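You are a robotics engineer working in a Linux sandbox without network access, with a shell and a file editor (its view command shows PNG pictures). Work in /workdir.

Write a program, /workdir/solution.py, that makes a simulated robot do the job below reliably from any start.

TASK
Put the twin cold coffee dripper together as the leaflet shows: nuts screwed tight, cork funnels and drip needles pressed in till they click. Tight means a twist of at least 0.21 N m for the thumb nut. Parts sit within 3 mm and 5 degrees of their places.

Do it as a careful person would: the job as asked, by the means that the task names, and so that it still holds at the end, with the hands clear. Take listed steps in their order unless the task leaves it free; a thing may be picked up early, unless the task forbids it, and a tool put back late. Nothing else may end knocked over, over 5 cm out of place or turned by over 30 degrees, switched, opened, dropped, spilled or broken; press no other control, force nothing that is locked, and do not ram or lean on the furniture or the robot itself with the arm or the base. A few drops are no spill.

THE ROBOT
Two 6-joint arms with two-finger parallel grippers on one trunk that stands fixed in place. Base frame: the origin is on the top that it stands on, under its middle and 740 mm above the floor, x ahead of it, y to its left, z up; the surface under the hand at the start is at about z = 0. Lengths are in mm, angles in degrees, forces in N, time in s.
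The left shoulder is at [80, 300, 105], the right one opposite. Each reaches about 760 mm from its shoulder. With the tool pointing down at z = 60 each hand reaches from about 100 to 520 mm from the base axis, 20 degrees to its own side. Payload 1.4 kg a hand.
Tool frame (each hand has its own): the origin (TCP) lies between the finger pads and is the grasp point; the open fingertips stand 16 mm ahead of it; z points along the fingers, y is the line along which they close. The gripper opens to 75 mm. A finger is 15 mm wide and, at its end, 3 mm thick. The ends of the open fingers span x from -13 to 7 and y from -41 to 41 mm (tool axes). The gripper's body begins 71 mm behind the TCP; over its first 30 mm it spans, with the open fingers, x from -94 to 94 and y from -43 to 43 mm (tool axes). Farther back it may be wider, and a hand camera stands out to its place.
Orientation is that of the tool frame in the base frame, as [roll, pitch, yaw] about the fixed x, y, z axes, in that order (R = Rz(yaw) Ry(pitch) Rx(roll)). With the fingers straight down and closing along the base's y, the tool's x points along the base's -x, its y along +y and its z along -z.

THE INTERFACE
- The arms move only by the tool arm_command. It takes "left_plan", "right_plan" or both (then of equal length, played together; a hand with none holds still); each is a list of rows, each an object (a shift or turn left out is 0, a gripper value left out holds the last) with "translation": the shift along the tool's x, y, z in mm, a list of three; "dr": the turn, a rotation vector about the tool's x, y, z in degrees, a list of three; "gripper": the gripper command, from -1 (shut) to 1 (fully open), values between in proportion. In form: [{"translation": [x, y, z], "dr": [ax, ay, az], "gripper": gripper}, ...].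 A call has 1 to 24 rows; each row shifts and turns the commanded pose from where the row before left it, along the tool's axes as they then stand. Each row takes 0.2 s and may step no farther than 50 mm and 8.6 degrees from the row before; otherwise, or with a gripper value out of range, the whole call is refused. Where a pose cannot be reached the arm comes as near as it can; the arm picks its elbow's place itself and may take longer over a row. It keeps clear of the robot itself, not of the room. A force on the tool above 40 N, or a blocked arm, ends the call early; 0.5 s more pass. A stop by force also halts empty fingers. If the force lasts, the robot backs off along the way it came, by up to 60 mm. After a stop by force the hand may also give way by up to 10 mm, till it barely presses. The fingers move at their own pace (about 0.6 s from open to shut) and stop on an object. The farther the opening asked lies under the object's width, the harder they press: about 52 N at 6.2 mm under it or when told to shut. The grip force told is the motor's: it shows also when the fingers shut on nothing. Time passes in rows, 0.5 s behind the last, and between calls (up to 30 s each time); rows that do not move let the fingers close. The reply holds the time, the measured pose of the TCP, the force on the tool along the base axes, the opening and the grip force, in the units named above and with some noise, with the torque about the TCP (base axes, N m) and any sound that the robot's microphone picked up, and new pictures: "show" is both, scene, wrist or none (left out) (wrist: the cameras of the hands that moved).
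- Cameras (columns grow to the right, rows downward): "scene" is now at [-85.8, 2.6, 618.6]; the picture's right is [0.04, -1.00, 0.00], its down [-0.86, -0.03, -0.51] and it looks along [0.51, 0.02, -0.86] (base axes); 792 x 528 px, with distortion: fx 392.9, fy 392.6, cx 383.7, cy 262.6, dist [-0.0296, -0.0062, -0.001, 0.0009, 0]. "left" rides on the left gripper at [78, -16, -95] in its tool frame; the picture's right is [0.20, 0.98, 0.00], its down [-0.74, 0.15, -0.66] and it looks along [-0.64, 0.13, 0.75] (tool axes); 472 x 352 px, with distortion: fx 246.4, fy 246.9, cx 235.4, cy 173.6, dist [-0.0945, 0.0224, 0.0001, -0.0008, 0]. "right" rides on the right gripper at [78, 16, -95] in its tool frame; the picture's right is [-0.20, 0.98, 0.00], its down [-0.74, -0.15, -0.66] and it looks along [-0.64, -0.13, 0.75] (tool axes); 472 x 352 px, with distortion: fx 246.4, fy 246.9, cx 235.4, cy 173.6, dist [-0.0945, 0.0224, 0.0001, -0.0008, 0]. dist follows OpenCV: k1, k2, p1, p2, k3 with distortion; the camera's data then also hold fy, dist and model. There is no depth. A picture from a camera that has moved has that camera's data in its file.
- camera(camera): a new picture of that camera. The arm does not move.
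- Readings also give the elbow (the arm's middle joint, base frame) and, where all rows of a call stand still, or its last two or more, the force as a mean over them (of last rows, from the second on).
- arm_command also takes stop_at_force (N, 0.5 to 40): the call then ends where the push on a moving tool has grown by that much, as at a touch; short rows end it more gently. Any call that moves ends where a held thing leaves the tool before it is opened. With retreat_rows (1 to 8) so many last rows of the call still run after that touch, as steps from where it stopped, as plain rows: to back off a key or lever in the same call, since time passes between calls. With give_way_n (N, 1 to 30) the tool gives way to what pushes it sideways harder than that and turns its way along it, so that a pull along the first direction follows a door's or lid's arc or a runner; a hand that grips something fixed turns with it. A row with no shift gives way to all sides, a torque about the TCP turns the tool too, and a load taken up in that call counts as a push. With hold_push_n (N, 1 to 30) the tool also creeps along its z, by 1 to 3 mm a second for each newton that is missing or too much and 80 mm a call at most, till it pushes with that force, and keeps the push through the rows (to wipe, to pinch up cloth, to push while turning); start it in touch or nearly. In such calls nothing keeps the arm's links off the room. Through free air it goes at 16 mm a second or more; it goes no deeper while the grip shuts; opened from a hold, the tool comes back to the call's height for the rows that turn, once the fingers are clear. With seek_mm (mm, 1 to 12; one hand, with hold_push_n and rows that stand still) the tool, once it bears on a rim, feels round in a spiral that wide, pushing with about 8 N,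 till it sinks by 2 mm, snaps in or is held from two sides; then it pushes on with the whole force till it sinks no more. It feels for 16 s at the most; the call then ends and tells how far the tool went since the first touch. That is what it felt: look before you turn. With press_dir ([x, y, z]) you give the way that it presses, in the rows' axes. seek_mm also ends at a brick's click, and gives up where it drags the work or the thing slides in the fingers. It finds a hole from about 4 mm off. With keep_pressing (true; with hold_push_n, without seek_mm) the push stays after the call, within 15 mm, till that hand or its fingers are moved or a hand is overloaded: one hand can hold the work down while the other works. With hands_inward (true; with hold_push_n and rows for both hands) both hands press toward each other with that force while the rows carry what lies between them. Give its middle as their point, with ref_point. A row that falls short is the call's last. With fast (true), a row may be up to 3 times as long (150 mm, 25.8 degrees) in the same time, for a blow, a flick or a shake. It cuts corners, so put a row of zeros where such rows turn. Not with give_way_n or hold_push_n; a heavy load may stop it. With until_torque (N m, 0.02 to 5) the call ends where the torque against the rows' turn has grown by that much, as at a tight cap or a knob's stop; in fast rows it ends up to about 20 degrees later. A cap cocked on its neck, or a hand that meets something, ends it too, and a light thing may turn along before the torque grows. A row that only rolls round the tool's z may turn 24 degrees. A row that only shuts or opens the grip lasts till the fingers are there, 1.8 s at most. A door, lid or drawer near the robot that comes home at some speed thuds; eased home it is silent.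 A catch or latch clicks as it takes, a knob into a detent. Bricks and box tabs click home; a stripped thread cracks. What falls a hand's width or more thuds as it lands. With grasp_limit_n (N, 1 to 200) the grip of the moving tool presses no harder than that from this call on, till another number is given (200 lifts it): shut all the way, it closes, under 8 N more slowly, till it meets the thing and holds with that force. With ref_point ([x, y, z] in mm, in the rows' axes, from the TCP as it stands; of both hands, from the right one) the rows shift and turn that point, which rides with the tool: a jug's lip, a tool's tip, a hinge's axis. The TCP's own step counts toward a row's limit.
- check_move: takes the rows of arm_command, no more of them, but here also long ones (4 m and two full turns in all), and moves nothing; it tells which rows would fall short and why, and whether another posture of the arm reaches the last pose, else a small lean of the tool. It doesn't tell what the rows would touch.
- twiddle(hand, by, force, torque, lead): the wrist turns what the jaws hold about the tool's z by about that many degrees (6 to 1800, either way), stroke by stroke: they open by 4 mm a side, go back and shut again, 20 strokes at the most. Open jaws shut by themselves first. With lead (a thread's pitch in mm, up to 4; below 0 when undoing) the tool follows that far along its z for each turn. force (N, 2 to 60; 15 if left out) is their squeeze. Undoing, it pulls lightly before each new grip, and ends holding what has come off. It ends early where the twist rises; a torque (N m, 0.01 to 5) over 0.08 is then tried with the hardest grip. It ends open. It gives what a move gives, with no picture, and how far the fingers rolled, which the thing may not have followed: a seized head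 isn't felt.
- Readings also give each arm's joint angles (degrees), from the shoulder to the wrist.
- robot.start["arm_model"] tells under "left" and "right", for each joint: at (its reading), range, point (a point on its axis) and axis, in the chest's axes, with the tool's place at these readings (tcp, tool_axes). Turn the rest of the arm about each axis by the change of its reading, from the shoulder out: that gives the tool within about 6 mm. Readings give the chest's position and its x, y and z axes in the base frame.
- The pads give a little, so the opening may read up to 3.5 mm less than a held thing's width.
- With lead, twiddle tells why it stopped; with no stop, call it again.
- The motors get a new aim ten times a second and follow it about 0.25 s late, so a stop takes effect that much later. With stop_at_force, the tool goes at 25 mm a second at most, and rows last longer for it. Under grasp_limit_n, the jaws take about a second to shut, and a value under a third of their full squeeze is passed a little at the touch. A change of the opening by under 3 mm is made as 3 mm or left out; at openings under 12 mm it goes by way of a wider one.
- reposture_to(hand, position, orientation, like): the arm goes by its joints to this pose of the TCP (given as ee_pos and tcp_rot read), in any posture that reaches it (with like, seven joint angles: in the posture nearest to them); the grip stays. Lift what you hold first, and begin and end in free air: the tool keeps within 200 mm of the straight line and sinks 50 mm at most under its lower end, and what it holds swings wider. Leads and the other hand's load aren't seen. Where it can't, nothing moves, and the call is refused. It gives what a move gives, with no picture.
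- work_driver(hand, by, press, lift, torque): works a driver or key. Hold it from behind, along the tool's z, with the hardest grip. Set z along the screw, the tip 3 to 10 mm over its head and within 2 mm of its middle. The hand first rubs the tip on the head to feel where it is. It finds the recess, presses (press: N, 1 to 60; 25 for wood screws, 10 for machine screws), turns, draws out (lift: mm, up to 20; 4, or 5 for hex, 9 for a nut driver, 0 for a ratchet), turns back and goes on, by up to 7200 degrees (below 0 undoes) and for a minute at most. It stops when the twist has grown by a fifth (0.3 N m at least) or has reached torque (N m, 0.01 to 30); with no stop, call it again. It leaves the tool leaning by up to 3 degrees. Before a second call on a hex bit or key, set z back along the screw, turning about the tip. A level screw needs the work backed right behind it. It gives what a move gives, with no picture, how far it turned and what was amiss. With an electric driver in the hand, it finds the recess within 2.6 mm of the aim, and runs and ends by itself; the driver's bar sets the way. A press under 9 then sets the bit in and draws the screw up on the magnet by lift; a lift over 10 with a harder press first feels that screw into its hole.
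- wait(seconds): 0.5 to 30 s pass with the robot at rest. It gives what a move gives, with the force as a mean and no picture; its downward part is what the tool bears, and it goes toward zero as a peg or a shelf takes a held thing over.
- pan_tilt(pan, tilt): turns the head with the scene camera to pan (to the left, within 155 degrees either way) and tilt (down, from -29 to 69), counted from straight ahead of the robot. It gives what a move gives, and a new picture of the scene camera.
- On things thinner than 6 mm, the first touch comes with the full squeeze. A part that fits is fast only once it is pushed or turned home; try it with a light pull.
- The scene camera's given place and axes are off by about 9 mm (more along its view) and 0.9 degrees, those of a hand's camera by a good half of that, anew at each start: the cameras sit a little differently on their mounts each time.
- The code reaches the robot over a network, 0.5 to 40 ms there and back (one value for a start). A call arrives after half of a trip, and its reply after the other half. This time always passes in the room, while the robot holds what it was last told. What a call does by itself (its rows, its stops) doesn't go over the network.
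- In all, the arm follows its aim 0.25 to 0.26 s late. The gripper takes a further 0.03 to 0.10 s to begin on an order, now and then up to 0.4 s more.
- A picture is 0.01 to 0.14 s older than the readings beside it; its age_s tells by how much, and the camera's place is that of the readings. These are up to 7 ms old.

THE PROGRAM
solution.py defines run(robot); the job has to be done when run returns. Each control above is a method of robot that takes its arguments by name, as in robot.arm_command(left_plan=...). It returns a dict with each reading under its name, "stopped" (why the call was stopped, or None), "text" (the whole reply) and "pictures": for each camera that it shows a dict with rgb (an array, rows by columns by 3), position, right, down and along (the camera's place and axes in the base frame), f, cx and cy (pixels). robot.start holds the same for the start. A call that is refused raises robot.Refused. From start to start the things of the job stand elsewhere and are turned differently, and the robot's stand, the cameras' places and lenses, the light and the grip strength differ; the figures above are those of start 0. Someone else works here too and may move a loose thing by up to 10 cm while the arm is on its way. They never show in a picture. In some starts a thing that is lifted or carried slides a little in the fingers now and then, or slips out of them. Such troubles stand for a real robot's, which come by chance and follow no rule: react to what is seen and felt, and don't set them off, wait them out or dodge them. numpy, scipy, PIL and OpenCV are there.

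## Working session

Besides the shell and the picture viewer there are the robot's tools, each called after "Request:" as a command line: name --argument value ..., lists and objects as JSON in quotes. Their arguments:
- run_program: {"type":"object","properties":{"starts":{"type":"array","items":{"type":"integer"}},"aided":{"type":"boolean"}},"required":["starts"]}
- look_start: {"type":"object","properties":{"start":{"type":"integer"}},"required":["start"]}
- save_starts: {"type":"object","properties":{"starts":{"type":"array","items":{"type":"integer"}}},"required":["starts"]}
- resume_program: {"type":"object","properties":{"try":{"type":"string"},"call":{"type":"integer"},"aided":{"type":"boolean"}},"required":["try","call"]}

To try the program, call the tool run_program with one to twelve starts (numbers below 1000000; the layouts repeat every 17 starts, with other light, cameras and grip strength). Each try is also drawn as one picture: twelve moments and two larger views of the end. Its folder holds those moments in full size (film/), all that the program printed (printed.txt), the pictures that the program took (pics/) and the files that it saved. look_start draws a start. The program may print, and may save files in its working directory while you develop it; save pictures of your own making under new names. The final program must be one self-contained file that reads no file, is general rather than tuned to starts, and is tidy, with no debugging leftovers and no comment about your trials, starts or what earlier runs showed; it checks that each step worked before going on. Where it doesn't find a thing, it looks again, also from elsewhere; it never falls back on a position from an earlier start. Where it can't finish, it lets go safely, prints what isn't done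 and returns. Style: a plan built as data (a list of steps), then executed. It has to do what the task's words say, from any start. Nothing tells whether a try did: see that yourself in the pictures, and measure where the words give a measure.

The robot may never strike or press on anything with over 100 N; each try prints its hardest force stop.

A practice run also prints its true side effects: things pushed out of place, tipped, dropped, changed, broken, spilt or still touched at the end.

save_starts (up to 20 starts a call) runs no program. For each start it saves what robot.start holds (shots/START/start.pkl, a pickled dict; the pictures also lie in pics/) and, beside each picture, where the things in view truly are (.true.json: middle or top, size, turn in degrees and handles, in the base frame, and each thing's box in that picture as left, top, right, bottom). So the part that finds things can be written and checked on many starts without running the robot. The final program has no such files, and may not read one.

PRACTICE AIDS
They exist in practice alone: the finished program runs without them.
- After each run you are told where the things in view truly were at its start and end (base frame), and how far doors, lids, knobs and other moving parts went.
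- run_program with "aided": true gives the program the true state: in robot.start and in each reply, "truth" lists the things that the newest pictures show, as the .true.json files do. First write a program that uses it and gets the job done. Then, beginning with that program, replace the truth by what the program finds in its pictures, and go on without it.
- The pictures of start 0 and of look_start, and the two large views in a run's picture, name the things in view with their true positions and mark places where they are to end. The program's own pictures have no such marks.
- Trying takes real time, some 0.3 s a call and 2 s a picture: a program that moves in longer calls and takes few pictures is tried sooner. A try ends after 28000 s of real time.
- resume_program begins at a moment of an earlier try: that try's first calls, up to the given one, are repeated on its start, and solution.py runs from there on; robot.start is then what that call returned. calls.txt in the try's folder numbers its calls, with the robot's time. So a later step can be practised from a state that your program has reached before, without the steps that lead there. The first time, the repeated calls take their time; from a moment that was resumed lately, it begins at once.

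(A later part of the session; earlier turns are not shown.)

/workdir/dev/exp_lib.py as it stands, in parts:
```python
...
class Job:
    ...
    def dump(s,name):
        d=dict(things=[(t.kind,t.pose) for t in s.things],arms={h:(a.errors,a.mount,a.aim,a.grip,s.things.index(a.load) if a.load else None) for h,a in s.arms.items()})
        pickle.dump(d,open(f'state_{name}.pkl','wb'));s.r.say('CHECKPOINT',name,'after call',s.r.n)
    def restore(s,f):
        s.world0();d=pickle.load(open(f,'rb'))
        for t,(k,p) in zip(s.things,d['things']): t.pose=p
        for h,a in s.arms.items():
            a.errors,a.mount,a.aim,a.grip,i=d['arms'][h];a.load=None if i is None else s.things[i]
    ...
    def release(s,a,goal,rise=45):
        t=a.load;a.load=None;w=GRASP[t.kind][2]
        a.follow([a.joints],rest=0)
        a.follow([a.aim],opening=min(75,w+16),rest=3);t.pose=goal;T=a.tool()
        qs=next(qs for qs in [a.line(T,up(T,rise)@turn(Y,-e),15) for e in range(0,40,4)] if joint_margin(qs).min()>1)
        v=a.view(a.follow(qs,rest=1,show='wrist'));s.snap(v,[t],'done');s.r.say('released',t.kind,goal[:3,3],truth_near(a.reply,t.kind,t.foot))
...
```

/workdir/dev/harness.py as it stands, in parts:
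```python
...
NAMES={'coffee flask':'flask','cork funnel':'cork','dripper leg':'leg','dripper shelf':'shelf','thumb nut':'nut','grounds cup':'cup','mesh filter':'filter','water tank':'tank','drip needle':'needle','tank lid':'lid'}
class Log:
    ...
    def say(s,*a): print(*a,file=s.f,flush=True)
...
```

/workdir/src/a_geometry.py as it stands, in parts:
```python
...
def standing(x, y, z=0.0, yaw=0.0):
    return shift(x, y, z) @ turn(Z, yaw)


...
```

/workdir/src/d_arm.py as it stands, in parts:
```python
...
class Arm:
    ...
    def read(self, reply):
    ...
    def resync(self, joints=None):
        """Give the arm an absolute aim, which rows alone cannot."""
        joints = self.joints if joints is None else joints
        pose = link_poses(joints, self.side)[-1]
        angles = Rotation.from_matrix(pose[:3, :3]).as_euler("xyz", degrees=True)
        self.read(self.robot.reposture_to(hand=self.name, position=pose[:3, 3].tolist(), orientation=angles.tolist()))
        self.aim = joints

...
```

```bash
cd /workdir && cat dev/exp_lib.py dev/harness.py dev/lib.py dev/build.py dev/last.sh; cat dev/e4.py dev/e5.py dev/e6.py
```

```text
GRASP={ # height of pad point, pad point along tool z, width, opening, lift
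 'flask':(60,4,54,75,30),'cork':(12,10,56,75,25),'leg':(102,4,16,40,22),'shelf':(5,10,58,75,25),'nut':(11,10,26,46,25),
 'cup':(56,4,54,75,30),'filter':(54,9,12,34,25),'tank':(80,4,56,75,25),'needle':(81,9,12,34,30),'lid':(13,10,56,75,25)}
def grasp_pose(kind,pose,heading,lean):
    h,z,*_=GRASP[kind]
    return tool_pose(apply(pose,[0,0,h]),heading,lean)@shift(1.5,0,-z)
def up(T,d): return shift(z=d)@T
class Job:
    def __init__(s,r):
        s.r=r;s.arms={h:Arm(r,h) for h in SIDES};s.k=0
    def world0(s):
        cal=pickle.load(open('/workdir/dev/cal0c.pkl','rb'))
        for h,a in s.arms.items(): a.errors,a.mount=cal[h]
        y0=-30
        def T(k,x,y,z=0): return Thing(k,standing(x,y,z))
        s.base=T('base',370,y0)
        s.things=[s.base,T('shelf',245,y0,12),T('leg rack',490,y0),T('needle rack',230,y0-215),T('leg',490,y0+50,4),T('leg',490,y0-50,4),T('needle',230,y0-187,8),T('needle',230,y0-243,8),
          T('flask',113,-52),T('flask',235,-333),T('cork',106,101),T('cork',471,-270),T('cup',339,-254),T('cup',398,277),T('filter',132,-232),T('filter',231,335),T('lid',464,172),T('lid',477,-155),T('nut',200,244),T('nut',309,231),T('tank',506,275),T('tank',653,-326)]
        s.extra=[Thing('board',standing(600,y0),Shape([Block(35,195,0,320)])),Thing('stand',standing(430,y0+425),Shape([Block(55,55,0,200)]))]
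    def dump(s,name):
        d=dict(things=[(t.kind,t.pose) for t in s.things],arms={h:(a.errors,a.mount,a.aim,a.grip,s.things.index(a.load) if a.load else None) for h,a in s.arms.items()})
        pickle.dump(d,open(f'state_{name}.pkl','wb'));s.r.say('CHECKPOINT',name,'after call',s.r.n)
    def restore(s,f):
        s.world0();d=pickle.load(open(f,'rb'))
        for t,(k,p) in zip(s.things,d['things']): t.pose=p
        for h,a in s.arms.items():
            a.errors,a.mount,a.aim,a.grip,i=d['arms'][h];a.load=None if i is None else s.things[i]
    def find(s,kind,x,y): return min([t for t in s.things if t.kind==kind],key=lambda t:norm(t.foot[:2]-[x,y]))
    def clear(s,a,opening=None,mates=(),skip=()):
        return Clearance(a,[t for t in s.things+s.extra if t not in skip],a.opening if opening is None else opening,a.load,a.grip,mates)
    def go(s,a,q,**k):
        t=time.time();way=find_route(a.aim,q,s.clear(a,max(a.opening,k.get('opening') or 0)));s.r.say('route',len(way),round(time.time()-t,1))
        w=[]
        for x in way: w+=[x,x]
        return a.follow(w[:-1],**k)
    def park(s,a): s.go(a,np.r_[120*a.side,10,70,70,0,0])
    def snap(s,v,things,name):
        s.k+=1;save(f'v{s.k:02d}_{name}.png',draw(v,things,s.things))
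    def choose(s,t,goal,entry,mates,leans,hands=('left','right'),heads=None,heads2=None):
        best=[]
        h,z,w,opening,lift=GRASP[t.kind]
        for hn in hands:
            a=s.arms[hn]
            for lean in leans:
                res=[]
                for pose,hs,rise,carry in ((t.pose,heads,lift,False),(goal,heads2,entry+10,True)):
                    hs=np.arange(-180,180,10.) if hs is None else np.array(hs,float)
                    T=np.array([[up(grasp_pose(t.kind,pose,x,lean),d) for d in (0,rise/2,rise)] for x in hs]);q=a.joints_for(T)
                    c=Clearance(a,[x for x in s.things+s.extra if x is not t],opening if not carry else w+14)(q.reshape(-1,6)).reshape(-1,3)
                    m=joint_margin(q).min(1);sc=np.minimum(m,6)+np.minimum(c[:,1:].min(1),15)+2*np.minimum(c[:,0],6)-.04*np.abs(q[:,0,4])-.03*np.abs(q[:,0,5])-100*(m<2.5)-100*(c.min(1)<1)
                    i=np.nan_to_num(sc,nan=-999).argmax();res.append((sc[i],hs[i],round(m[i],1),c[i].round(1)))
                best.append((np.nan_to_num(res[0][0]+res[1][0]-.3*abs(lean-10),nan=-999),hn,lean,res))
        b=max(best,key=lambda b:b[0]);s.r.say('choice',b)
        assert b[0]>-50
        return s.arms[b[1]],b[2],b[3][0][1],b[3][1][1]
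    def glide(s,a,Ts,force=0,point=None,rest=0,**k):
        q=a.joints_for(np.array(Ts));assert joint_margin(q).min()>-3,q
        ff=np.degrees(a.jacobian(a.joints,point)[:3].T@(-UP*force))/JOINT_STIFFNESS if force else 0
        return a.follow(np.clip(q+a.bias+ff,JOINT_RANGE[:,0]+.2,JOINT_RANGE[:,1]-.2),rest=rest,**k)
    def settle(s,a,T,point,tol=1.2,n=3):
        errs=[]
        for i in range(n+1):
            err=apply(a.tool()@inv(T),point)-point;errs.append(err.round(1).tolist())
            if i==n or norm(err[:2])<tol and abs(err[2])<1.5*tol: break
            a.bias=a.bias+.8*(a.joints_for(T)-a.joints);s.glide(a,[T])
        s.r.say('settle',errs,'rot',difference(T,a.tool(),point)[3:],'bias',a.bias)
    def pick(s,a,t,heading,lean):
        h,z,w,opening,lift=GRASP[t.kind];rise=max(lift,t.shape.height-h+35);a.bias=np.zeros(6)
        H=next(H for H in [up(grasp_pose(t.kind,t.pose,heading,lean+e),rise) for e in range(0,40,5)] if joint_margin(a.joints_for(H))>2)
        v=a.view(s.go(a,a.joints_for(H),opening=opening,rest=1,show='wrist'))
        p0=t.pose;x,sd=align(v,[t],s.things,t.pose,[6,6,.7,0,0,2 if t.kind in('leg','shelf') else 0],search=motion_grid((6,1),(6,1),0,0,0,0))
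        s.r.say('look',t.kind,x,sd,v.agreement(t,s.things),t.foot,truth_near(a.reply,t.kind,t.foot));s.snap(v,[t],'look')
        T=grasp_pose(t.kind,t.pose,heading+(x[5] if t.kind in('leg','shelf') else 0),lean)
        a.follow(a.line(H,up(T,1.5),15),rest=0)
        s.settle(a,T,T[:3,3],1.5,3)
        a.follow([a.aim],opening=0,rest=4)
        a.load,a.grip=t,inv(a.tool())@t.pose;a.grip[1,3]-=apply(a.grip,[0,0,h])[1]
        s.r.say('gripped',a.opening,a.reply[a.name+'_gripper_force'])
        T=a.tool();s.glide(a,[up(T,d) for d in np.linspace(0,lift+3,4)[1:]])
    def measure(s,a,v,refs,name='hover'):
        t=a.load;h=GRASP[t.kind][0];fr=a.tool()@shift(-1.5,0,GRASP[t.kind][1])
        x,sd=align(v,[t],s.things,fr,[.7,.5,.7,.5,1,.5],(2,1.5,1.5));a.grip=inv(a.tool())@t.pose
        s.r.say('inhand',x,sd,v.agreement(t,s.things),'centre',apply(t.pose,[0,0,t.shape.height/2]),'tilt',round(tilt_of(t.pose),1),truth_near(a.reply,t.kind,t.foot))
        old=[r.pose for r in refs];fr=shift(*t.foot)
        x,sd=align(v,refs,s.things,fr,[2,2,2,.5,.5,.5]);s.r.say('refs',x,sd,[np.round(v.agreement(r,s.things),2).tolist() for r in refs]);s.snap(v,refs+[t],name)
        for r,p in zip(refs,old): r.pose=p
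        return fr@nudge(x)@inv(fr)
    def hover(s,a,goal,entry,heading,refs,gap=10):
        t=a.load
        goal=goal@turn(Z,wrap(heading-heading_of(goal@inv(a.grip))) if t.kind not in('leg','shelf') else 180*round((heading-heading_of(goal@inv(a.grip)))/180))
        v=a.view(s.go(a,a.joints_for(up(goal,entry+gap)@inv(a.grip)),rest=2,show='wrist',pace=.7))
        M=s.measure(a,v,refs)
        return M@goal
    def where(s,a,goal): return difference(a.load.pose,goal,a.load.foot)
    def release(s,a,goal,rise=45):
        t=a.load;a.load=None;w=GRASP[t.kind][2]
        a.follow([a.joints],rest=0)
        a.follow([a.aim],opening=min(75,w+16),rest=3);t.pose=goal;T=a.tool()
        qs=next(qs for qs in [a.line(T,up(T,rise)@turn(Y,-e),15) for e in range(0,40,4)] if joint_margin(qs).min()>1)
        v=a.view(a.follow(qs,rest=1,show='wrist'));s.snap(v,[t],'done');s.r.say('released',t.kind,goal[:3,3],truth_near(a.reply,t.kind,t.foot))
def run(robot):
    r=Log(robot);j=Job(r)
    try: experiment(r,j)
    except Exception: r.say(traceback.format_exc());print('CRASH')
    r.save()

def insert(r,j,a,goal,entry,radius=0,off=(0,0),depth=None,corner=0,tries=8):
    t=a.load;G=lambda P:P@inv(a.grip);a.bias=np.zeros(6);h=np.radians(heading_of(G(goal)));u=-np.array([np.cos(h),np.sin(h),0]);s=np.cross(UP,u);c=goal[:3,3]
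    def P(z,o=0,th=0,d=0):
        m=nudge(np.r_[(u+corner*s)*d+UP*z+o,(s-corner*u)*th],c+u*radius+corner*8*s);return G(m@goal)
    th=4 if radius else 0;z0=None
    for k in range(tries):
        o=np.r_[off,0]+(1.3*np.sqrt(k)*np.array([np.cos(2.4*k),np.sin(2.4*k),0]));d=-2.5 if th else 0
        j.glide(a,[P(entry+4,o,th,d)]);T=P(entry+4,o,th,d);j.settle(a,T,apply(T@a.grip,[0,0,0]),1.3,2)
        if th:
            j.glide(a,[P(entry,o,th,d),P(entry-5,o,th,d)]);r.say(' touch',j.where(a,goal))
            j.glide(a,[P(entry-6,o,th,x) for x in(1,4,7)]);r.say(' drag',j.where(a,goal))
            j.glide(a,[P(entry-7,o,th/2,6),P(entry-8,o,0,4),P(entry-9,o,0,0)])
        else: j.glide(a,[P(z,o) for z in(entry,entry-4,entry-8)])
        w=j.where(a,goal);r.say('try',k,w)
        if w[2]<entry-3.5 or tries==1: break
    else: raise Trouble('not in')
    o=np.r_[w[:2],0]*.5;end=-3 if depth is None else depth
    if entry-8>end:
        j.glide(a,[P(z,o) for z in np.linspace(entry-8,end,int((entry-end)/5)+1)[1:]]);r.say('down',j.where(a,goal))
def press(r,j,a,goal,forces,at=0):
    T=a.tool()
    for F in forces:
        o=j.glide(a,[T],F,a.load.foot+UP*at);r.say('press',F,j.where(a,goal))
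        if 'heard' in o: break
    j.glide(a,[a.tool()]);r.say('relaxed',j.where(a,goal))
def land(r,j,a,g,entry,tries=10,tol=.9,inz=3):
    G=lambda z,o:shift(*o,z)@g@inv(a.grip);a.bias=np.zeros(6)
    for k in range(tries):
        o=1.1*np.sqrt(k)*np.array([np.cos(2.4*k),np.sin(2.4*k)])
        for i in range(5):
            j.glide(a,[G(entry+z,o) for z in (9,9,6,3.5)]);e=j.where(a,g);err=e[:3]-[*o,entry+3.5];r.say('  aim',err,e[3:])
            ok=norm(err[:2])<tol and abs(err[2])<2.5
            a.bias=a.bias+(.3 if ok else .7)*(a.joints_for(G(entry+3.5,o))-a.joints)
            if ok: break
        j.glide(a,[G(entry+z,o) for z in (1,-2,-5)]);w=j.where(a,g);r.say('peck',k,o,w)
        if w[2]<entry-inz: return o
    raise Trouble('not in')
def sink(r,j,a,g,z0,z1,o=(0,0)):
    j.glide(a,[shift(*o,z)@g@inv(a.grip) for z in np.linspace(z0,z1,int((z0-z1)/5)+2)[1:]]);r.say('down',j.where(a,g))
def press2(r,j,a,goal,forces,h,show='none'):
    q0=a.joints.copy();p=apply(a.load.pose,[0,0,h]);tq=np.degrees(a.jacobian(q0,p)[:3].T@-UP)
    flex=JOINT_FLEX
    for F in forces:
        aim=q0+F*tq*(1/JOINT_STIFFNESS+flex/1000);r.say('margin',joint_margin(aim),aim-q0)
        if joint_margin(aim)<0: break
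        o=a.follow([aim],rest=1,show=show);r.say('press',F,j.where(a,goal),o[a.name+'_contact_force'],[truth_near(o,k,p) for k in('needle','tank')])
        if 'heard' in o: break
    a.follow([q0-(q0-a.joints)*.3]);r.say('relaxed',j.where(a,goal))
import pickle,time,sys,os,traceback
np.set_printoptions(precision=2,suppress=True,linewidth=200)
NAMES={'coffee flask':'flask','cork funnel':'cork','dripper leg':'leg','dripper shelf':'shelf','thumb nut':'nut','grounds cup':'cup','mesh filter':'filter','water tank':'tank','drip needle':'needle','tank lid':'lid'}
class Log:
    def __init__(s,r): s.r=r; s.log=[('start',{},r.start)]; s.start=r.start; s.Refused=r.Refused; s.f=open('log.txt','w'); s.n=0
    def __getattr__(s,n):
        def f(**k):
            t=time.time();o=getattr(s.r,n)(**k); s.log.append((n,k,o)); s.n+=1
            h='left' if 'left_plan' in k or k.get('hand')=='left' or k.get('camera')=='left' else 'right'
            extra={a:b for a,b in o.items() if not a.startswith(('left_','right_','chest','head','text','truth','pictures','clock','left joints','right joints')) and b is not None}
            s.say(f"  #{s.n} {n} {h} t={o.get('clock')} real={time.time()-t:.1f} rows={len(k.get(h+'_plan',[]))} F={o.get(h+'_contact_force')} M={o.get(h+'_moment')} w={o.get(h+'_grip_width')} {extra or ''}")
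            return o
        return f
    def say(s,*a): print(*a,file=s.f,flush=True)
    def save(s): pickle.dump(s.log,open('log.pkl','wb'))
def draw(view,things,others=None,S=2,col=(0,255,0),img=None):
    if img is None: img=cv2.resize(view.rgb,None,fx=S,fy=S,interpolation=cv2.INTER_CUBIC)
    for t in things:
        P,_=view.visible_edges(t,things if others is None else others,5)
        for u in view.project(P): cv2.circle(img,tuple(np.round(((u+.5)*S-.5)*8).astype(int)),7,col,-1,cv2.LINE_AA,3)
    return img
def save(f,img): cv2.imwrite(f,np.ascontiguousarray(img[...,::-1]))
def truth_near(o,kind,p):
    c=[t for t in o.get('truth',[]) if NAMES[t['name']]==kind]
    if not c: return None
    t=min(c,key=lambda t:norm(np.array(t['centre'])-p));return t['centre'],t['foot_top_z'],t['yaw'],t['tilt']
import glob,pickle,sys,time,json,os
for _f in sorted(glob.glob('/workdir/src/[a-y]_*.py')): exec(compile(open(_f).read(),_f,'exec'))
np.set_printoptions(precision=2,suppress=True,linewidth=200)
NAMES={'coffee flask':'flask','cork funnel':'cork','dripper leg':'leg','dripper shelf':'shelf','thumb nut':'nut','grounds cup':'cup','mesh filter':'filter','water tank':'tank','drip needle':'needle','tank lid':'lid'}
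class Fake:
    def __init__(s,start): s.start=start
def draw(view,things,others=None,S=2,col=(0,255,0),img=None):
    if img is None: img=cv2.resize(view.rgb,None,fx=S,fy=S,interpolation=cv2.INTER_CUBIC)
    for t in things:
        P,_=view.visible_edges(t,things if others is None else others)
        for u in view.project(P): cv2.circle(img,tuple(np.round(((u+.5)*S-.5)*8).astype(int)),7,col,-1,cv2.LINE_AA,3)
    return img
def save(f,img): cv2.imwrite(f,np.ascontiguousarray(img[...,::-1]))
def grid(ims,cols):
    h=max(i.shape[0] for i in ims);w=max(i.shape[1] for i in ims);M=np.zeros((h*((len(ims)+cols-1)//cols),w*cols,3),np.uint8)
    for k,i in enumerate(ims): M[k//cols*h:k//cols*h+i.shape[0],k%cols*w:k%cols*w+i.shape[1]]=i
    return M
import glob,sys
out=''.join(open(f).read() for f in sorted(glob.glob('/workdir/src/[a-y]_*.py')))
out+=''.join('\n\n'+open(f).read() for f in sys.argv[1:]) if sys.argv[1:] else open('/workdir/src/z_main.py').read()
open('/workdir/solution.py','w').write(out);compile(out,'solution.py','exec');print(len(out.split('\n')),'lines')
cd /workdir; date; d=$(ls -d runs/* | tail -1); echo $d; cat $d/log.txt | sed 's/np.float64//g; s/arm_command//; s/real=[0-9.]* //' | { if [ "$1" = q ]; then grep -v '^  #.*w=[0-9.]* $'; else cat; fi; } | cut -c1-300
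def arc(a,g,h0,h1,z,step):
    base=g@turn(Z,-heading_of(g@inv(a.grip)))
    hs=np.linspace(h0,h1,int(np.ceil(abs(h1-h0)/step))+1)[1:]
    return [up(base@turn(Z,h),z)@inv(a.grip) for h in hs]
def send(r,a,qs,ws,**k):
    P=link_poses(np.array([a.aim]+list(qs)),a.side)[-1];st=inv(P[:-1])@P[1:]
    rows=[dict(translation=s[:3,3].tolist(),dr=v.tolist(),gripper=float(np.clip(2*w/75-1,-1,1))) for s,v,w in zip(st,rotation_vector(st),ws)]
    o=a.read(r.arm_command(**{a.name+'_plan':rows},**k));a.aim=qs[-1];return o
def experiment(r,j):
    j.restore('/workdir/runs/022_start0/state_snug.pkl');L,R=j.arms['left'],j.arms['right'];a=L;a.bias=np.zeros(6)
    a.read(r.start);a.resync()
    goal=j.base.pose@shift(0,115,136);goal=goal@turn(Z,wrap(10-heading_of(goal@inv(a.grip))))
    g=shift(.2,1.4,.2)@goal
    z=1.5;h=-110
    for n in range(3):
        back=list(a.joints_for(np.array(arc(a,g,h,35,z,23))));h=-100
        o=send(r,a,[a.aim]*2+back+[back[-1]]*3,[40]*(2+len(back))+[0]*3,fast=True,show='wrist');r.say(truth_near(o,'nut',g[:3,3]));j.dump(f'grip{n}')
        for T in arc(a,g,35,-100,z,15):
            o=send(r,a,list(a.joints_for(np.array([blend(a.tool(a.aim),T,.5),T,T,T]))),[0]*4,fast=True,show='wrist')
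            r.say('step',j.where(a,g),a.aim-a.joints,o['left_moment'],truth_near(o,'nut',g[:3,3]),truth_near(o,'leg',g[:3,3]))
            if o.get('heard'): return
def experiment(r,j):
    j.restore('/workdir/runs/027_start0/state_needledown.pkl');L,R=j.arms['left'],j.arms['right'];a=L;a.read(r.start)
    goal=standing(370,20,211.5);g=shift(-2.2,1.2,-.3)@goal@turn(Z,yaw_of(a.load.pose))
    q0=a.joints.copy();p=apply(a.load.pose,[0,0,81]);tq=np.degrees(a.jacobian(q0,p)[:3].T@-UP)*(1/JOINT_STIFFNESS+JOINT_FLEX/1000)
    a.follow([q0+12*tq],rest=0)
    d=a.jacobian(q0,p)@tq;r.say('dir',d)
    Rm=link_poses(a.aim,1)[-1][:3,:3]
    for F in (19,19,19,22,22):
        o=a.read(r.arm_command(left_plan=[{'dr':(Rm.T@d[3:]*.7).tolist()}]*3,hold_push_n=F,press_dir=(Rm.T@d[:3]/norm(d[:3])).tolist(),show='wrist'));r.say('press',F,j.where(a,g),[truth_near(o,k,p) for k in('needle','tank')])
        if 'heard' in o or o['stopped']: break
    a.resync(q0+1.5*tq);o=r.camera(camera='left');r.say('relaxed',j.where(a,g),[truth_near(o,k,p) for k in('needle','tank')])
    j.release(a,goal);j.dump('needle')
    shelf=j.find('shelf',370,-30);cup=j.find('cup',370,20);tank=j.find('tank',370,20);needle=j.find('needle',370,20)
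    t=j.find('lid',464,172);goal=standing(370,20,274-7.5)
    a,lean,h1,h2=j.choose(t,goal,34,[],[40,45,50],['left'])
    j.pick(a,t,h1,lean);g=j.hover(a,goal,34,h2,[needle,cup,tank]);j.dump('lidhover');a.bias=np.zeros(6)
    o=land(r,j,a,g,34);sink(r,j,a,g,29,12,o);o=land(r,j,a,g,7.5);sink(r,j,a,g,3,-2,o);j.release(a,goal);j.dump('lid')
def experiment(r,j):
    a=j.arms['right'];rng=np.random.default_rng(1);out=[]
    a.resync(np.array([0,-10,80,80,0,0.]));q0=a.aim
    C=Clearance(a,[],50)
    n=0
    while n<260:
        P=np.array([tool_pose([rng.uniform(-50,300),rng.uniform(-520,30),rng.choice([rng.uniform(60,120),rng.uniform(60,380)])],rng.uniform(-180,180),rng.uniform(-10,70)) for i in range(400)])
        Q=a.joints_for(P);ok=joint_margin(Q)>2;Q=Q[ok];c=C(Q)
        for q in Q[(c<8)&(c>-25)]:
            mid=np.r_[q[0],q0[1:]];path=np.linspace(mid,q,60);c=C(path);k=np.argmax(c<45) if (c<45).any() else 0
            if k<3: continue
            qs=np.vstack([np.linspace(q0,mid,4)[1:],np.linspace(mid,path[k-1],5)[1:],np.linspace(path[k-1],q,18)[1:]])
            if C(np.linspace(q0,mid,10)).min()<40: continue
            T=link_poses(np.vstack([q0,qs]),-1)[-1];st=inv(T[:-1])@T[1:]
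            rows=[dict(translation=s[:3,3].tolist(),dr=v.tolist()) for s,v in zip(st,rotation_vector(st))]
            try: o=r.r.check_move(right_plan=rows)
            except r.Refused as e: r.say('refused',e);continue
            out.append((qs,o['text']));n+=1
            if n<6: r.say({k:v for k,v in o.items() if k!='pictures'})
    pickle.dump(out,open('probe.pkl','wb'))
```

```bash
cd /workdir && cat dev/t1.py dev/t2.py dev/t3.py; ls runs; ls shots/0 shots/0/pics
```

```text
exec(open('/workdir/dev/lib.py').read())
log=pickle.load(open('/workdir/runs/004_start0/log.pkl','rb'))
rb=Fake(log[0][2]);arms={h:Arm(rb,h) for h in SIDES}
for h,a in arms.items():
    t=time.time();m0=a.mount.copy();a.find_camera_mount(a.view(rb.start));print(h,difference(a.mount,m0,m0[:3,3]),time.time()-t)
y0=-30
def T(k,x,y,z=0): return Thing(k,standing(x,y,z))
fixed=[T('base',370,y0),T('shelf',245,y0,12),T('leg rack',490,y0),T('needle rack',230,y0-215),T('leg',490,y0+50,4),T('leg',490,y0-50,4),T('needle',230,y0-187,8),T('needle',230,y0-243,8)]
loose=[T('flask',113,-52),T('flask',235,-333),T('cork',106,101),T('cork',471,-270),T('cup',339,-254),T('cup',398,277),T('filter',132,-232),T('filter',231,335),T('lid',464,172),T('lid',477,-155),T('nut',200,244),T('tank',506,275),T('tank',653,-326)]
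out={}
for h,a in arms.items():
    V=[]
    for i,(n,k,o) in enumerate(log):
        if 4<i<40 and h in o.get('pictures',{}) and i not in(13,20,21): a.read(o);V.append(a.view(o))
    # coarse on first view with many edges
    t=time.time()
    def assign(x,V=V):
        a.errors=x[:12]
        for v in V: v.pose=a.tool(v.joints)@a.mount
    v=V[0] if h=='left' else V[4]
    P,D=(np.vstack(p) for p in zip(*[v.visible_edges(t_,fixed,6) for t_ in fixed]))
    M=v.best_motion(P,D,v.pose@motion_grid(0,0,0,(8,.5),(8,.5),(6,1))@inv(v.pose));want=inv(M)@v.pose
    def res(x): assign(x,[v]);return np.r_[difference(want,v.pose,v.eye)/[8,8,8,.2,.2,.2],x/a.ERROR_SPREAD]
    x=least_squares(res,np.zeros(12)).x;print(x,time.time()-t)
    x,sd=adjust([(v,t_) for t_ in fixed],fixed+loose,assign,a.ERROR_SPREAD,(8,6,4,3,2),x);print(x,time.time()-t)
    x,sd=adjust([(v,t_) for v in V for t_ in fixed+loose],fixed+loose,assign,a.ERROR_SPREAD,(8,8,6,6,4,4,3,3,2,2,1.5),x);print(x,sd,time.time()-t)
    print([round(np.mean([v.agreement(t_,fixed+loose)[0] for t_ in fixed if v.agreement(t_,fixed+loose)[1]>10] or [0]),2) for v in V])
    out[h]=(a.errors,a.mount)
    save(f'/tmp/{h}.png',grid([draw(v,fixed+loose,S=1.5) for v in V[:10:3]],2))
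pickle.dump(out,open('/workdir/dev/cal0.pkl','wb'))
exec(open('/workdir/dev/lib.py').read())
import copy
log=pickle.load(open('/workdir/runs/004_start0/log.pkl','rb'))
log6=pickle.load(open('/workdir/runs/006_start0/log.pkl','rb'))
cal=pickle.load(open('/workdir/dev/cal0.pkl','rb'))
rb=Fake(log[0][2]);arms={h:Arm(rb,h) for h in SIDES}
y0=-30
def T(k,x,y,z=0): return Thing(k,standing(x,y,z))
fixed=[T('base',370,y0),T('shelf',245,y0,12),T('leg rack',490,y0),T('needle rack',230,y0-215),T('leg',490,y0+50,4),T('leg',490,y0-50,4),T('needle',230,y0-187,8),T('needle',230,y0-243,8)]
loose=[T('flask',113,-52),T('flask',235,-333),T('cork',106,101),T('cork',471,-270),T('cup',339,-254),T('cup',398,277),T('filter',132,-232),T('filter',231,335),T('lid',464,172),T('lid',477,-155),T('nut',200,244),T('tank',506,275),T('tank',653,-326)]
def tau(a,q):
    L=link_poses(q,a.side);ms=[(1,[0,0,132],1.4),(2,[-55,0,120],1.0),(3,[0,0,50],.45),(5,[0,0,50],1.0)]
    t=np.zeros(6)
    for k,c,m in ms:
        p=apply(L[k],c)
        for j in range(k+1): t[j]+=np.cross(p-L[j][:3,3],[0,0,-9.81*m])@L[j][:3,JOINT_AXES[j]]/1000
    return t
out={}
for h,a in arms.items():
    m0=a.mount.copy();a.errors,a.mount=np.r_[cal[h][0],0,0,0,0],cal[h][1];V=[]
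    for i,(n,k,o) in enumerate(log):
        if 4<i<40 and h in o.get('pictures',{}) and i not in(13,20,21): a.read(o);V.append(a.view(o))
    F=[]
    for n,k,o in log6[1:]:
        if h in o.get('pictures',{}) and o[h+'_grip_width']>20 and len(F)<4:
            a.read(o);v=a.view(o);v.masked[:]=0
            ol={s:(l if a.opening>55 else l[:2]) for s,l in FINGER_OUTLINES.items()}
            F.append((v,Fingers(np.vstack([polyline(a.finger_points(c,s,a.opening),2.) for s,l in ol.items() for c in l]),np.eye(4))));print(a.opening,end=' ')
    x0=np.r_[a.errors,difference(a.mount,m0,m0[:3,3])];a.errors=x0[:16]
    for flex in (0,):
      for nf in (1,4):
        for v in V: v.tau=tau(a,v.joints)
        def assign(x):
            a.errors=x[:16];a.mount=nudge(x[16:22],m0[:3,3])@m0
            for v in V: v.pose=a.tool(v.joints)@a.mount
            for v,f in F: v.pose=a.mount
        x,sd=adjust([(v,t_) for v in V for t_ in fixed+loose]+F[:nf],fixed+loose,assign,np.r_[a.ERROR_SPREAD,4,4,4,.4,.4,.4],(6,5,4,4,3,3,2,2,2,1.5,1.5),x0);print(h,flex,nf,x)
        print('  ',np.array([round(np.mean([v.agreement(t_,fixed+loose)[0] for t_ in fixed if v.agreement(t_,fixed+loose)[1]>10] or [0]),2) for v in V]))
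        if flex<.01: out[h]=(a.errors,a.mount)
pickle.dump(out,open('/workdir/dev/cal0b.pkl','wb'))
exec(open('/workdir/dev/lib.py').read())
D=[]
for run,st in (('010',None),('013','010_start0/state_cork1'),('014','013_start0/state_leg-115')):
    log=pickle.load(open(f'/workdir/runs/{run}_start0/log.pkl','rb'));rb=Fake(log[0][2]);arms={h:Arm(rb,h) for h in SIDES}
    if st:
        d=pickle.load(open(f'/workdir/runs/{st}.pkl','rb'))
        for h in arms: arms[h].aim=d['arms'][h][2]
    for n,k,o in log[1:]:
        if n!='arm_command': continue
        h='left' if 'left_plan' in k else 'right';a=arms[h];T=link_poses(a.aim,a.side)[-1];q0=a.joints;a0=a.aim;prev=a0
        for r in k[h+'_plan']:
            if norm(r['translation'])>1e-6: prev=inverse_kinematics(T,a.side)
            T=T@nudge(np.r_[r['translation'],r['dr']])
        a.aim=inverse_kinematics(T,a.side);a.read(o)
        D.append((len(k[h+'_plan']),q0,a0,a.aim,a.joints,prev,abs(o[h+'_contact_force'][2]),a.side,weight_torques(a.joints)))
pickle.dump(D,open('/tmp/D.pkl','wb'))
ims=[]
for j in range(6):
    im=np.full((330,440,3),255,np.uint8);P=lambda x,y:(int(220+x*130),int(165-y*130))
    for g in np.arange(-1.5,1.6,.5): cv2.line(im,P(g,-2),P(g,2),(220,220,220));cv2.line(im,P(-2,g),P(2,g),(220,220,220))
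    cv2.line(im,P(-2,-2),P(2,2),(200,200,200))
    for n,q0,a0,a1,q1,prev,F,side,tq in D:
        if F>5: continue
        if n==1: cv2.circle(im,P(a1[j]-q0[j],q1[j]-q0[j]),2,(255,0,0) if side>0 else (0,0,255),-1)
        elif abs(a1[j]-prev[j])>.4: cv2.circle(im,P(np.sign(a1[j]-prev[j])*(1.35+min(abs(a1[j]-prev[j]),8)/25),a1[j]-q1[j]),2,(0,160,0),-1)
    cv2.putText(im,f'J{j+1}',(5,20),0,.6,(0,0,0));ims.append(im)
save('/tmp/m.png',grid(ims,3))
002_start0
003_start0
004_start0
005_start0
006_start0
007_start0
008_start0
009_start0
010_start0
011_start0
012_start1
012_start2
012_start3
012_start4
013_start0
014_start0
015_start0
016_start0
017_start0
018_start0
019_start0
020_start0
021_start0
022_start0
023_start0
024_start0
025_start0
026_start0
027_start0
028_start0
029_start0
030_start0
031_start0
shots/0:
pics
start.pkl

shots/0/pics:
000_left.json
000_left.png
000_left.true.json
000_right.json
000_right.png
000_right.true.json
000_scene.json
000_scene.png
000_scene.true.json
```

```bash
cd /workdir && tail -5 runs/031_start0/calls.txt | cut -c1-200; ls runs/031_start0; cat > dev/e7.py <<'EOF'
def experiment(r,j):
    j.restore('/workdir/runs/031_start0/state_lidhover.pkl');L,R=j.arms['left'],j.arms['right'];a=L;a.read(r.start);a.resync()
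    o=r.camera(camera='left');r.say([t for t in o['truth'] if NAMES[t['name']] in('lid','tank','needle')])
    j.release(a,standing(370,20,272))
    o=r.camera(camera='scene');r.say([t for t in o['truth'] if NAMES[t['name']] in('lid','tank','needle')])
    o=r.wait(seconds=1)
    o=r.camera(camera='left');r.say([t for t in o['truth'] if NAMES[t['name']] in('lid','tank','needle')])
    j.dump('lid')
EOF
python3 dev/build.py dev/harness.py dev/exp_lib.py dev/e7.py
```

```text
458 740.2 s arm_command
459 741.3 s arm_command
460 742.7 s arm_command
461 744.0 s arm_command
462 745.2 s arm_command
calls.txt
film
film.png
log.pkl
log.txt
pics
printed.txt
solution.py
state_lidhover.pkl
state_needle.pkl
v01_done.png
v02_look.png
v03_hover.png
932 lines
```

Request:
resume_program --try "031_start0" --call 462 --aided true

```text
start 0: the program ran to its end; ended at 751 s after 8 calls; force stops 0; side effects: none; picture: runs/032_start0/film.png
truly, at the start (base frame, mm): dripper shelf middle [245.0, -30.0, 17.0], turned -90.0 degrees; dripper leg middle [490.0, 20.0, 76.0], turned -90.0 degrees; coffee flask middle [113.0, -52.0, 36.0], turned -65.0 degrees; grounds cup middle [398.0, 277.0, 34.0], turned -13.0 degrees; mesh filter middle [231.0, 335.0, 30.0], turned 12.0 degrees; water tank middle [506.0, 275.0, 48.0], turned -175.0 degrees; tank lid middle [464.0, 172.0, 8.0], turned 104.0 degrees; dripper leg middle [490.0, -80.0, 76.0], turned -90.0 degrees; coffee flask middle [235.0, -333.0, 36.0], turned -85.0 degrees; grounds cup middle [339.0, -254.0, 34.0], turned -24.0 degrees; mesh filter middle [132.0, -232.0, 30.0], turned -8.0 degrees; water tank middle [653.0, -326.0, 48.0], turned -99.0 degrees; tank lid middle [477.0, -155.0, 8.0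], turned -170.0 degrees; cork funnel middle [106.0, 101.0, 8.0], turned 166.0 degrees; thumb nut middle [200.0, 244.0, 8.0], turned -12.0 degrees; drip needle middle [230.0, -217.0, 52.0], turned 90.0 degrees
truly, at the end (base frame, mm): dripper shelf middle [370.0, -31.0, 131.0], turned -89.0 degrees; dripper leg middle [370.0, 85.0, 80.0], turned -90.0 degrees; coffee flask middle [370.0, 19.0, 55.0], turned -95.0 degrees; grounds cup middle [371.0, 19.0, 152.0], turned -133.0 degrees; water tank middle [371.0, 19.0, 226.0], turned 95.0 degrees; tank lid middle [371.0, 18.0, 275.0], turned 85.0 degrees; dripper leg middle [370.0, -145.0, 80.0], turned -90.0 degrees; coffee flask middle [370.0, -81.0, 55.0], turned -26.0 degrees; grounds cup middle [339.0, -254.0, 34.0], turned -24.0 degrees; mesh filter middle [132.0, -232.0, 30.0], turned -8.0 degrees; water tank middle [653.0, -326.0, 48.0], turned -99.0 degrees; cork funnel middle [370.0, 19.0, 92.0], turned -165.0 degrees; thumb nut middle [370.0, 85.0, 144.0], turned -67.0 degrees; drip needle middle [371.0, 19.0, 256.0], turned 120.0 degrees; cork funnel middle [370.0, -81.0, 92.0], turned 58.0 degrees; thumb nut middle [307.0, 231.0, 8.0], turned -82.0 degrees
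```

```bash
cd /workdir && sh dev/last.sh; cat runs/032_start0/log.txt | tail -3
```

```text
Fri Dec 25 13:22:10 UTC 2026
runs/032_start0
  #1 reposture_to left t=745.9 rows=0 F=[-0.1, -0.5, -0.7] M=[0.03, 0.0, -0.02] w=54.6 
  #2 camera left t=None rows=0 F=None M=None w=None {'taken': ''}
[{'name': 'water tank', 'centre': [372.0, 19.0, 226.0], 'size': [56.0, 56.0, 95.0], 'yaw': 95.0, 'tilt': 0, 'foot_top_z': [179.0, 274.0]}, {'name': 'tank lid', 'centre': [372.0, 20.0, 280.0], 'size': [56.0, 56.0, 16.0], 'yaw': 84.0, 'tilt': 1, 'foot_top_z': [272.0, 289.0]}, {'name': 'water tank', 'c
  #3  left t=746.7 rows=1 F=[1.4, -0.2, 2.2] M=[-0.06, 0.01, -0.03] w=54.6 
  #4  left t=748.3 rows=4 F=[0.6, -0.8, 1.0] M=[0.0, -0.02, -0.01] w=71.6 
  #5  left t=749.6 rows=4 F=[-3.1, 2.3, -5.1] M=[-0.02, -0.07, 0.03] w=71.6 
released lid [370.  20. 272.] ([371.0, 18.0, 275.0], [267.0, 283.0], 85.0, 0)
  #6 camera right t=None rows=0 F=None M=None w=None {'taken': ''}
[{'name': 'water tank', 'centre': [371.0, 19.0, 226.0], 'size': [56.0, 56.0, 95.0], 'yaw': 95.0, 'tilt': 0, 'foot_top_z': [179.0, 274.0]}, {'name': 'tank lid', 'centre': [371.0, 18.0, 275.0], 'size': [56.0, 56.0, 16.0], 'yaw': 85.0, 'tilt': 0, 'foot_top_z': [267.0, 283.0]}, {'name': 'water tank', 'c
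  #7 wait right t=751.3 rows=0 F=[0.4, 0.0, -0.3] M=[-0.01, 0.0, -0.01] w=32.3 
  #8 camera left t=None rows=0 F=None M=None w=None {'taken': ''}
[{'name': 'water tank', 'centre': [371.0, 19.0, 226.0], 'size': [56.0, 56.0, 95.0], 'yaw': 95.0, 'tilt': 0, 'foot_top_z': [179.0, 274.0]}, {'name': 'tank lid', 'centre': [371.0, 18.0, 275.0], 'size': [56.0, 56.0, 16.0], 'yaw': 85.0, 'tilt': 0, 'foot_top_z': [267.0, 283.0]}, {'name': 'water tank', 'c
CHECKPOINT lid after call 8
  #8 camera left t=None real=0.8 rows=0 F=None M=None w=None {'taken': ''}
[{'name': 'water tank', 'centre': [371.0, 19.0, 226.0], 'size': [56.0, 56.0, 95.0], 'yaw': 95.0, 'tilt': 0, 'foot_top_z': [179.0, 274.0]}, {'name': 'tank lid', 'centre': [371.0, 18.0, 275.0], 'size': [56.0, 56.0, 16.0], 'yaw': 85.0, 'tilt': 0, 'foot_top_z': [267.0, 283.0]}, {'name': 'water tank', 'centre': [653.0, -326.0, 48.0], 'size': [56.0, 56.0, 95.0], 'yaw': -99.0, 'tilt': 0, 'foot_top_z': [0.0, 95.0]}, {'name': 'drip needle', 'centre': [371.0, 19.0, 256.0], 'size': [16.0, 16.0, 88.0], 'yaw': 120.0, 'tilt': 0, 'foot_top_z': [212.0, 300.0]}]
CHECKPOINT lid after call 8
```

View /workdir/runs/032_start0/film.png

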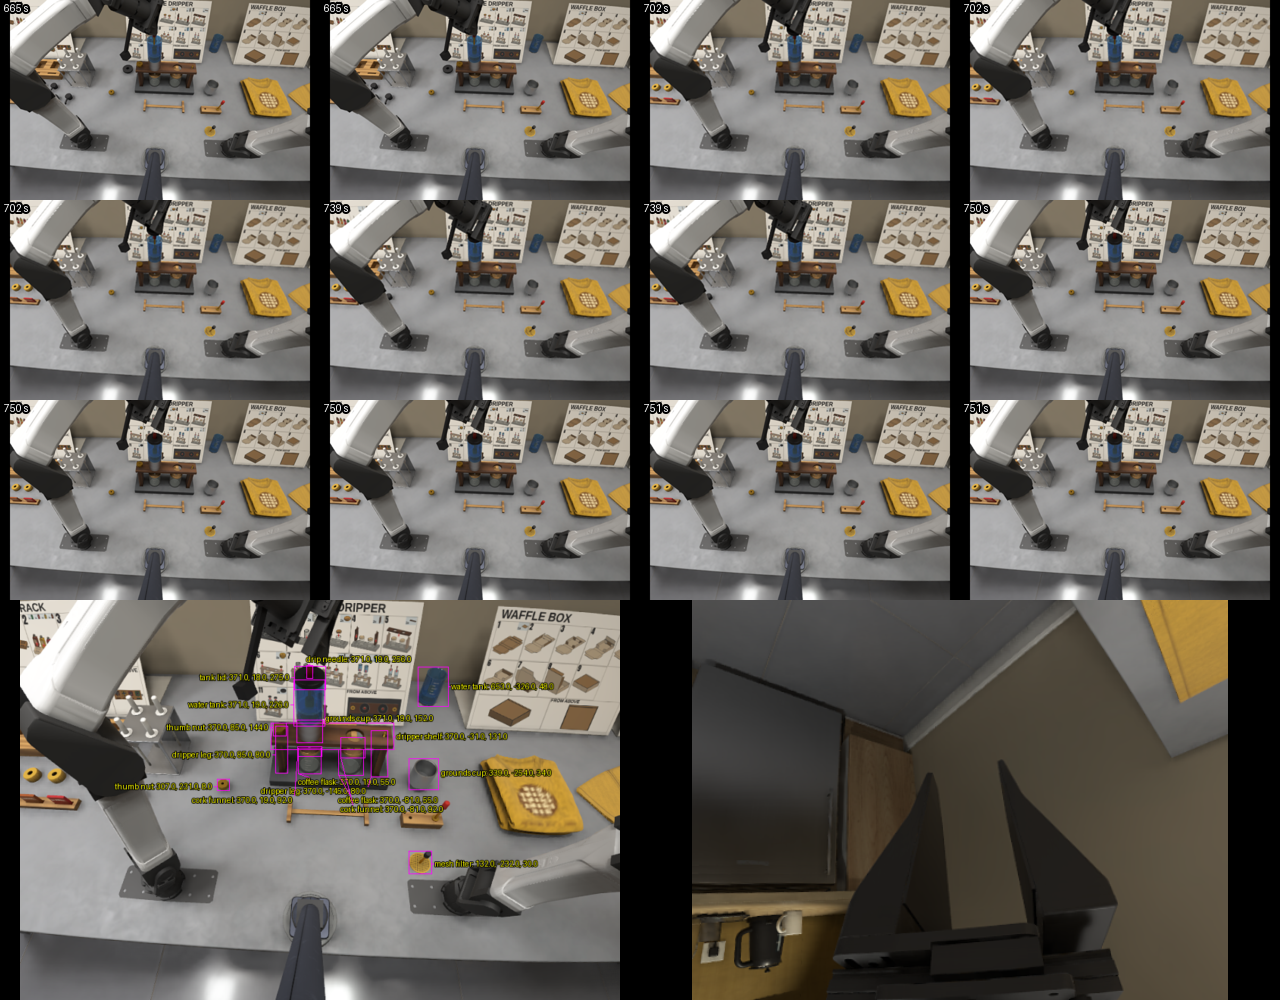

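```bash
cd /workdir && cat dev/mont.py && python3 dev/mont.py /tmp/m.png 2 1 shots/3/pics/000_scene.png shots/6/pics/000_scene.png shots/7/pics/000_scene.png shots/10/pics/000_scene.png
```

```text
import sys
from PIL import Image, ImageDraw
def mont(files,out,cols=3,scale=1.0):
    ims=[Image.open(f).convert('RGB') for f in files]
    ims=[i.resize((int(i.width*scale),int(i.height*scale)),Image.LANCZOS) for i in ims]
    w=max(i.width for i in ims);h=max(i.height for i in ims)
    M=Image.new('RGB',(w*cols,h*((len(ims)+cols-1)//cols)))
    for k,i in enumerate(ims):
        ImageDraw.Draw(i).text((3,3),files[k].split('/')[-1],fill=(255,0,255))
        M.paste(i,((k%cols)*w,(k//cols)*h))
    M.save(out)
if __name__=='__main__': mont(sys.argv[4:],sys.argv[1],int(sys.argv[2]),float(sys.argv[3]))
```

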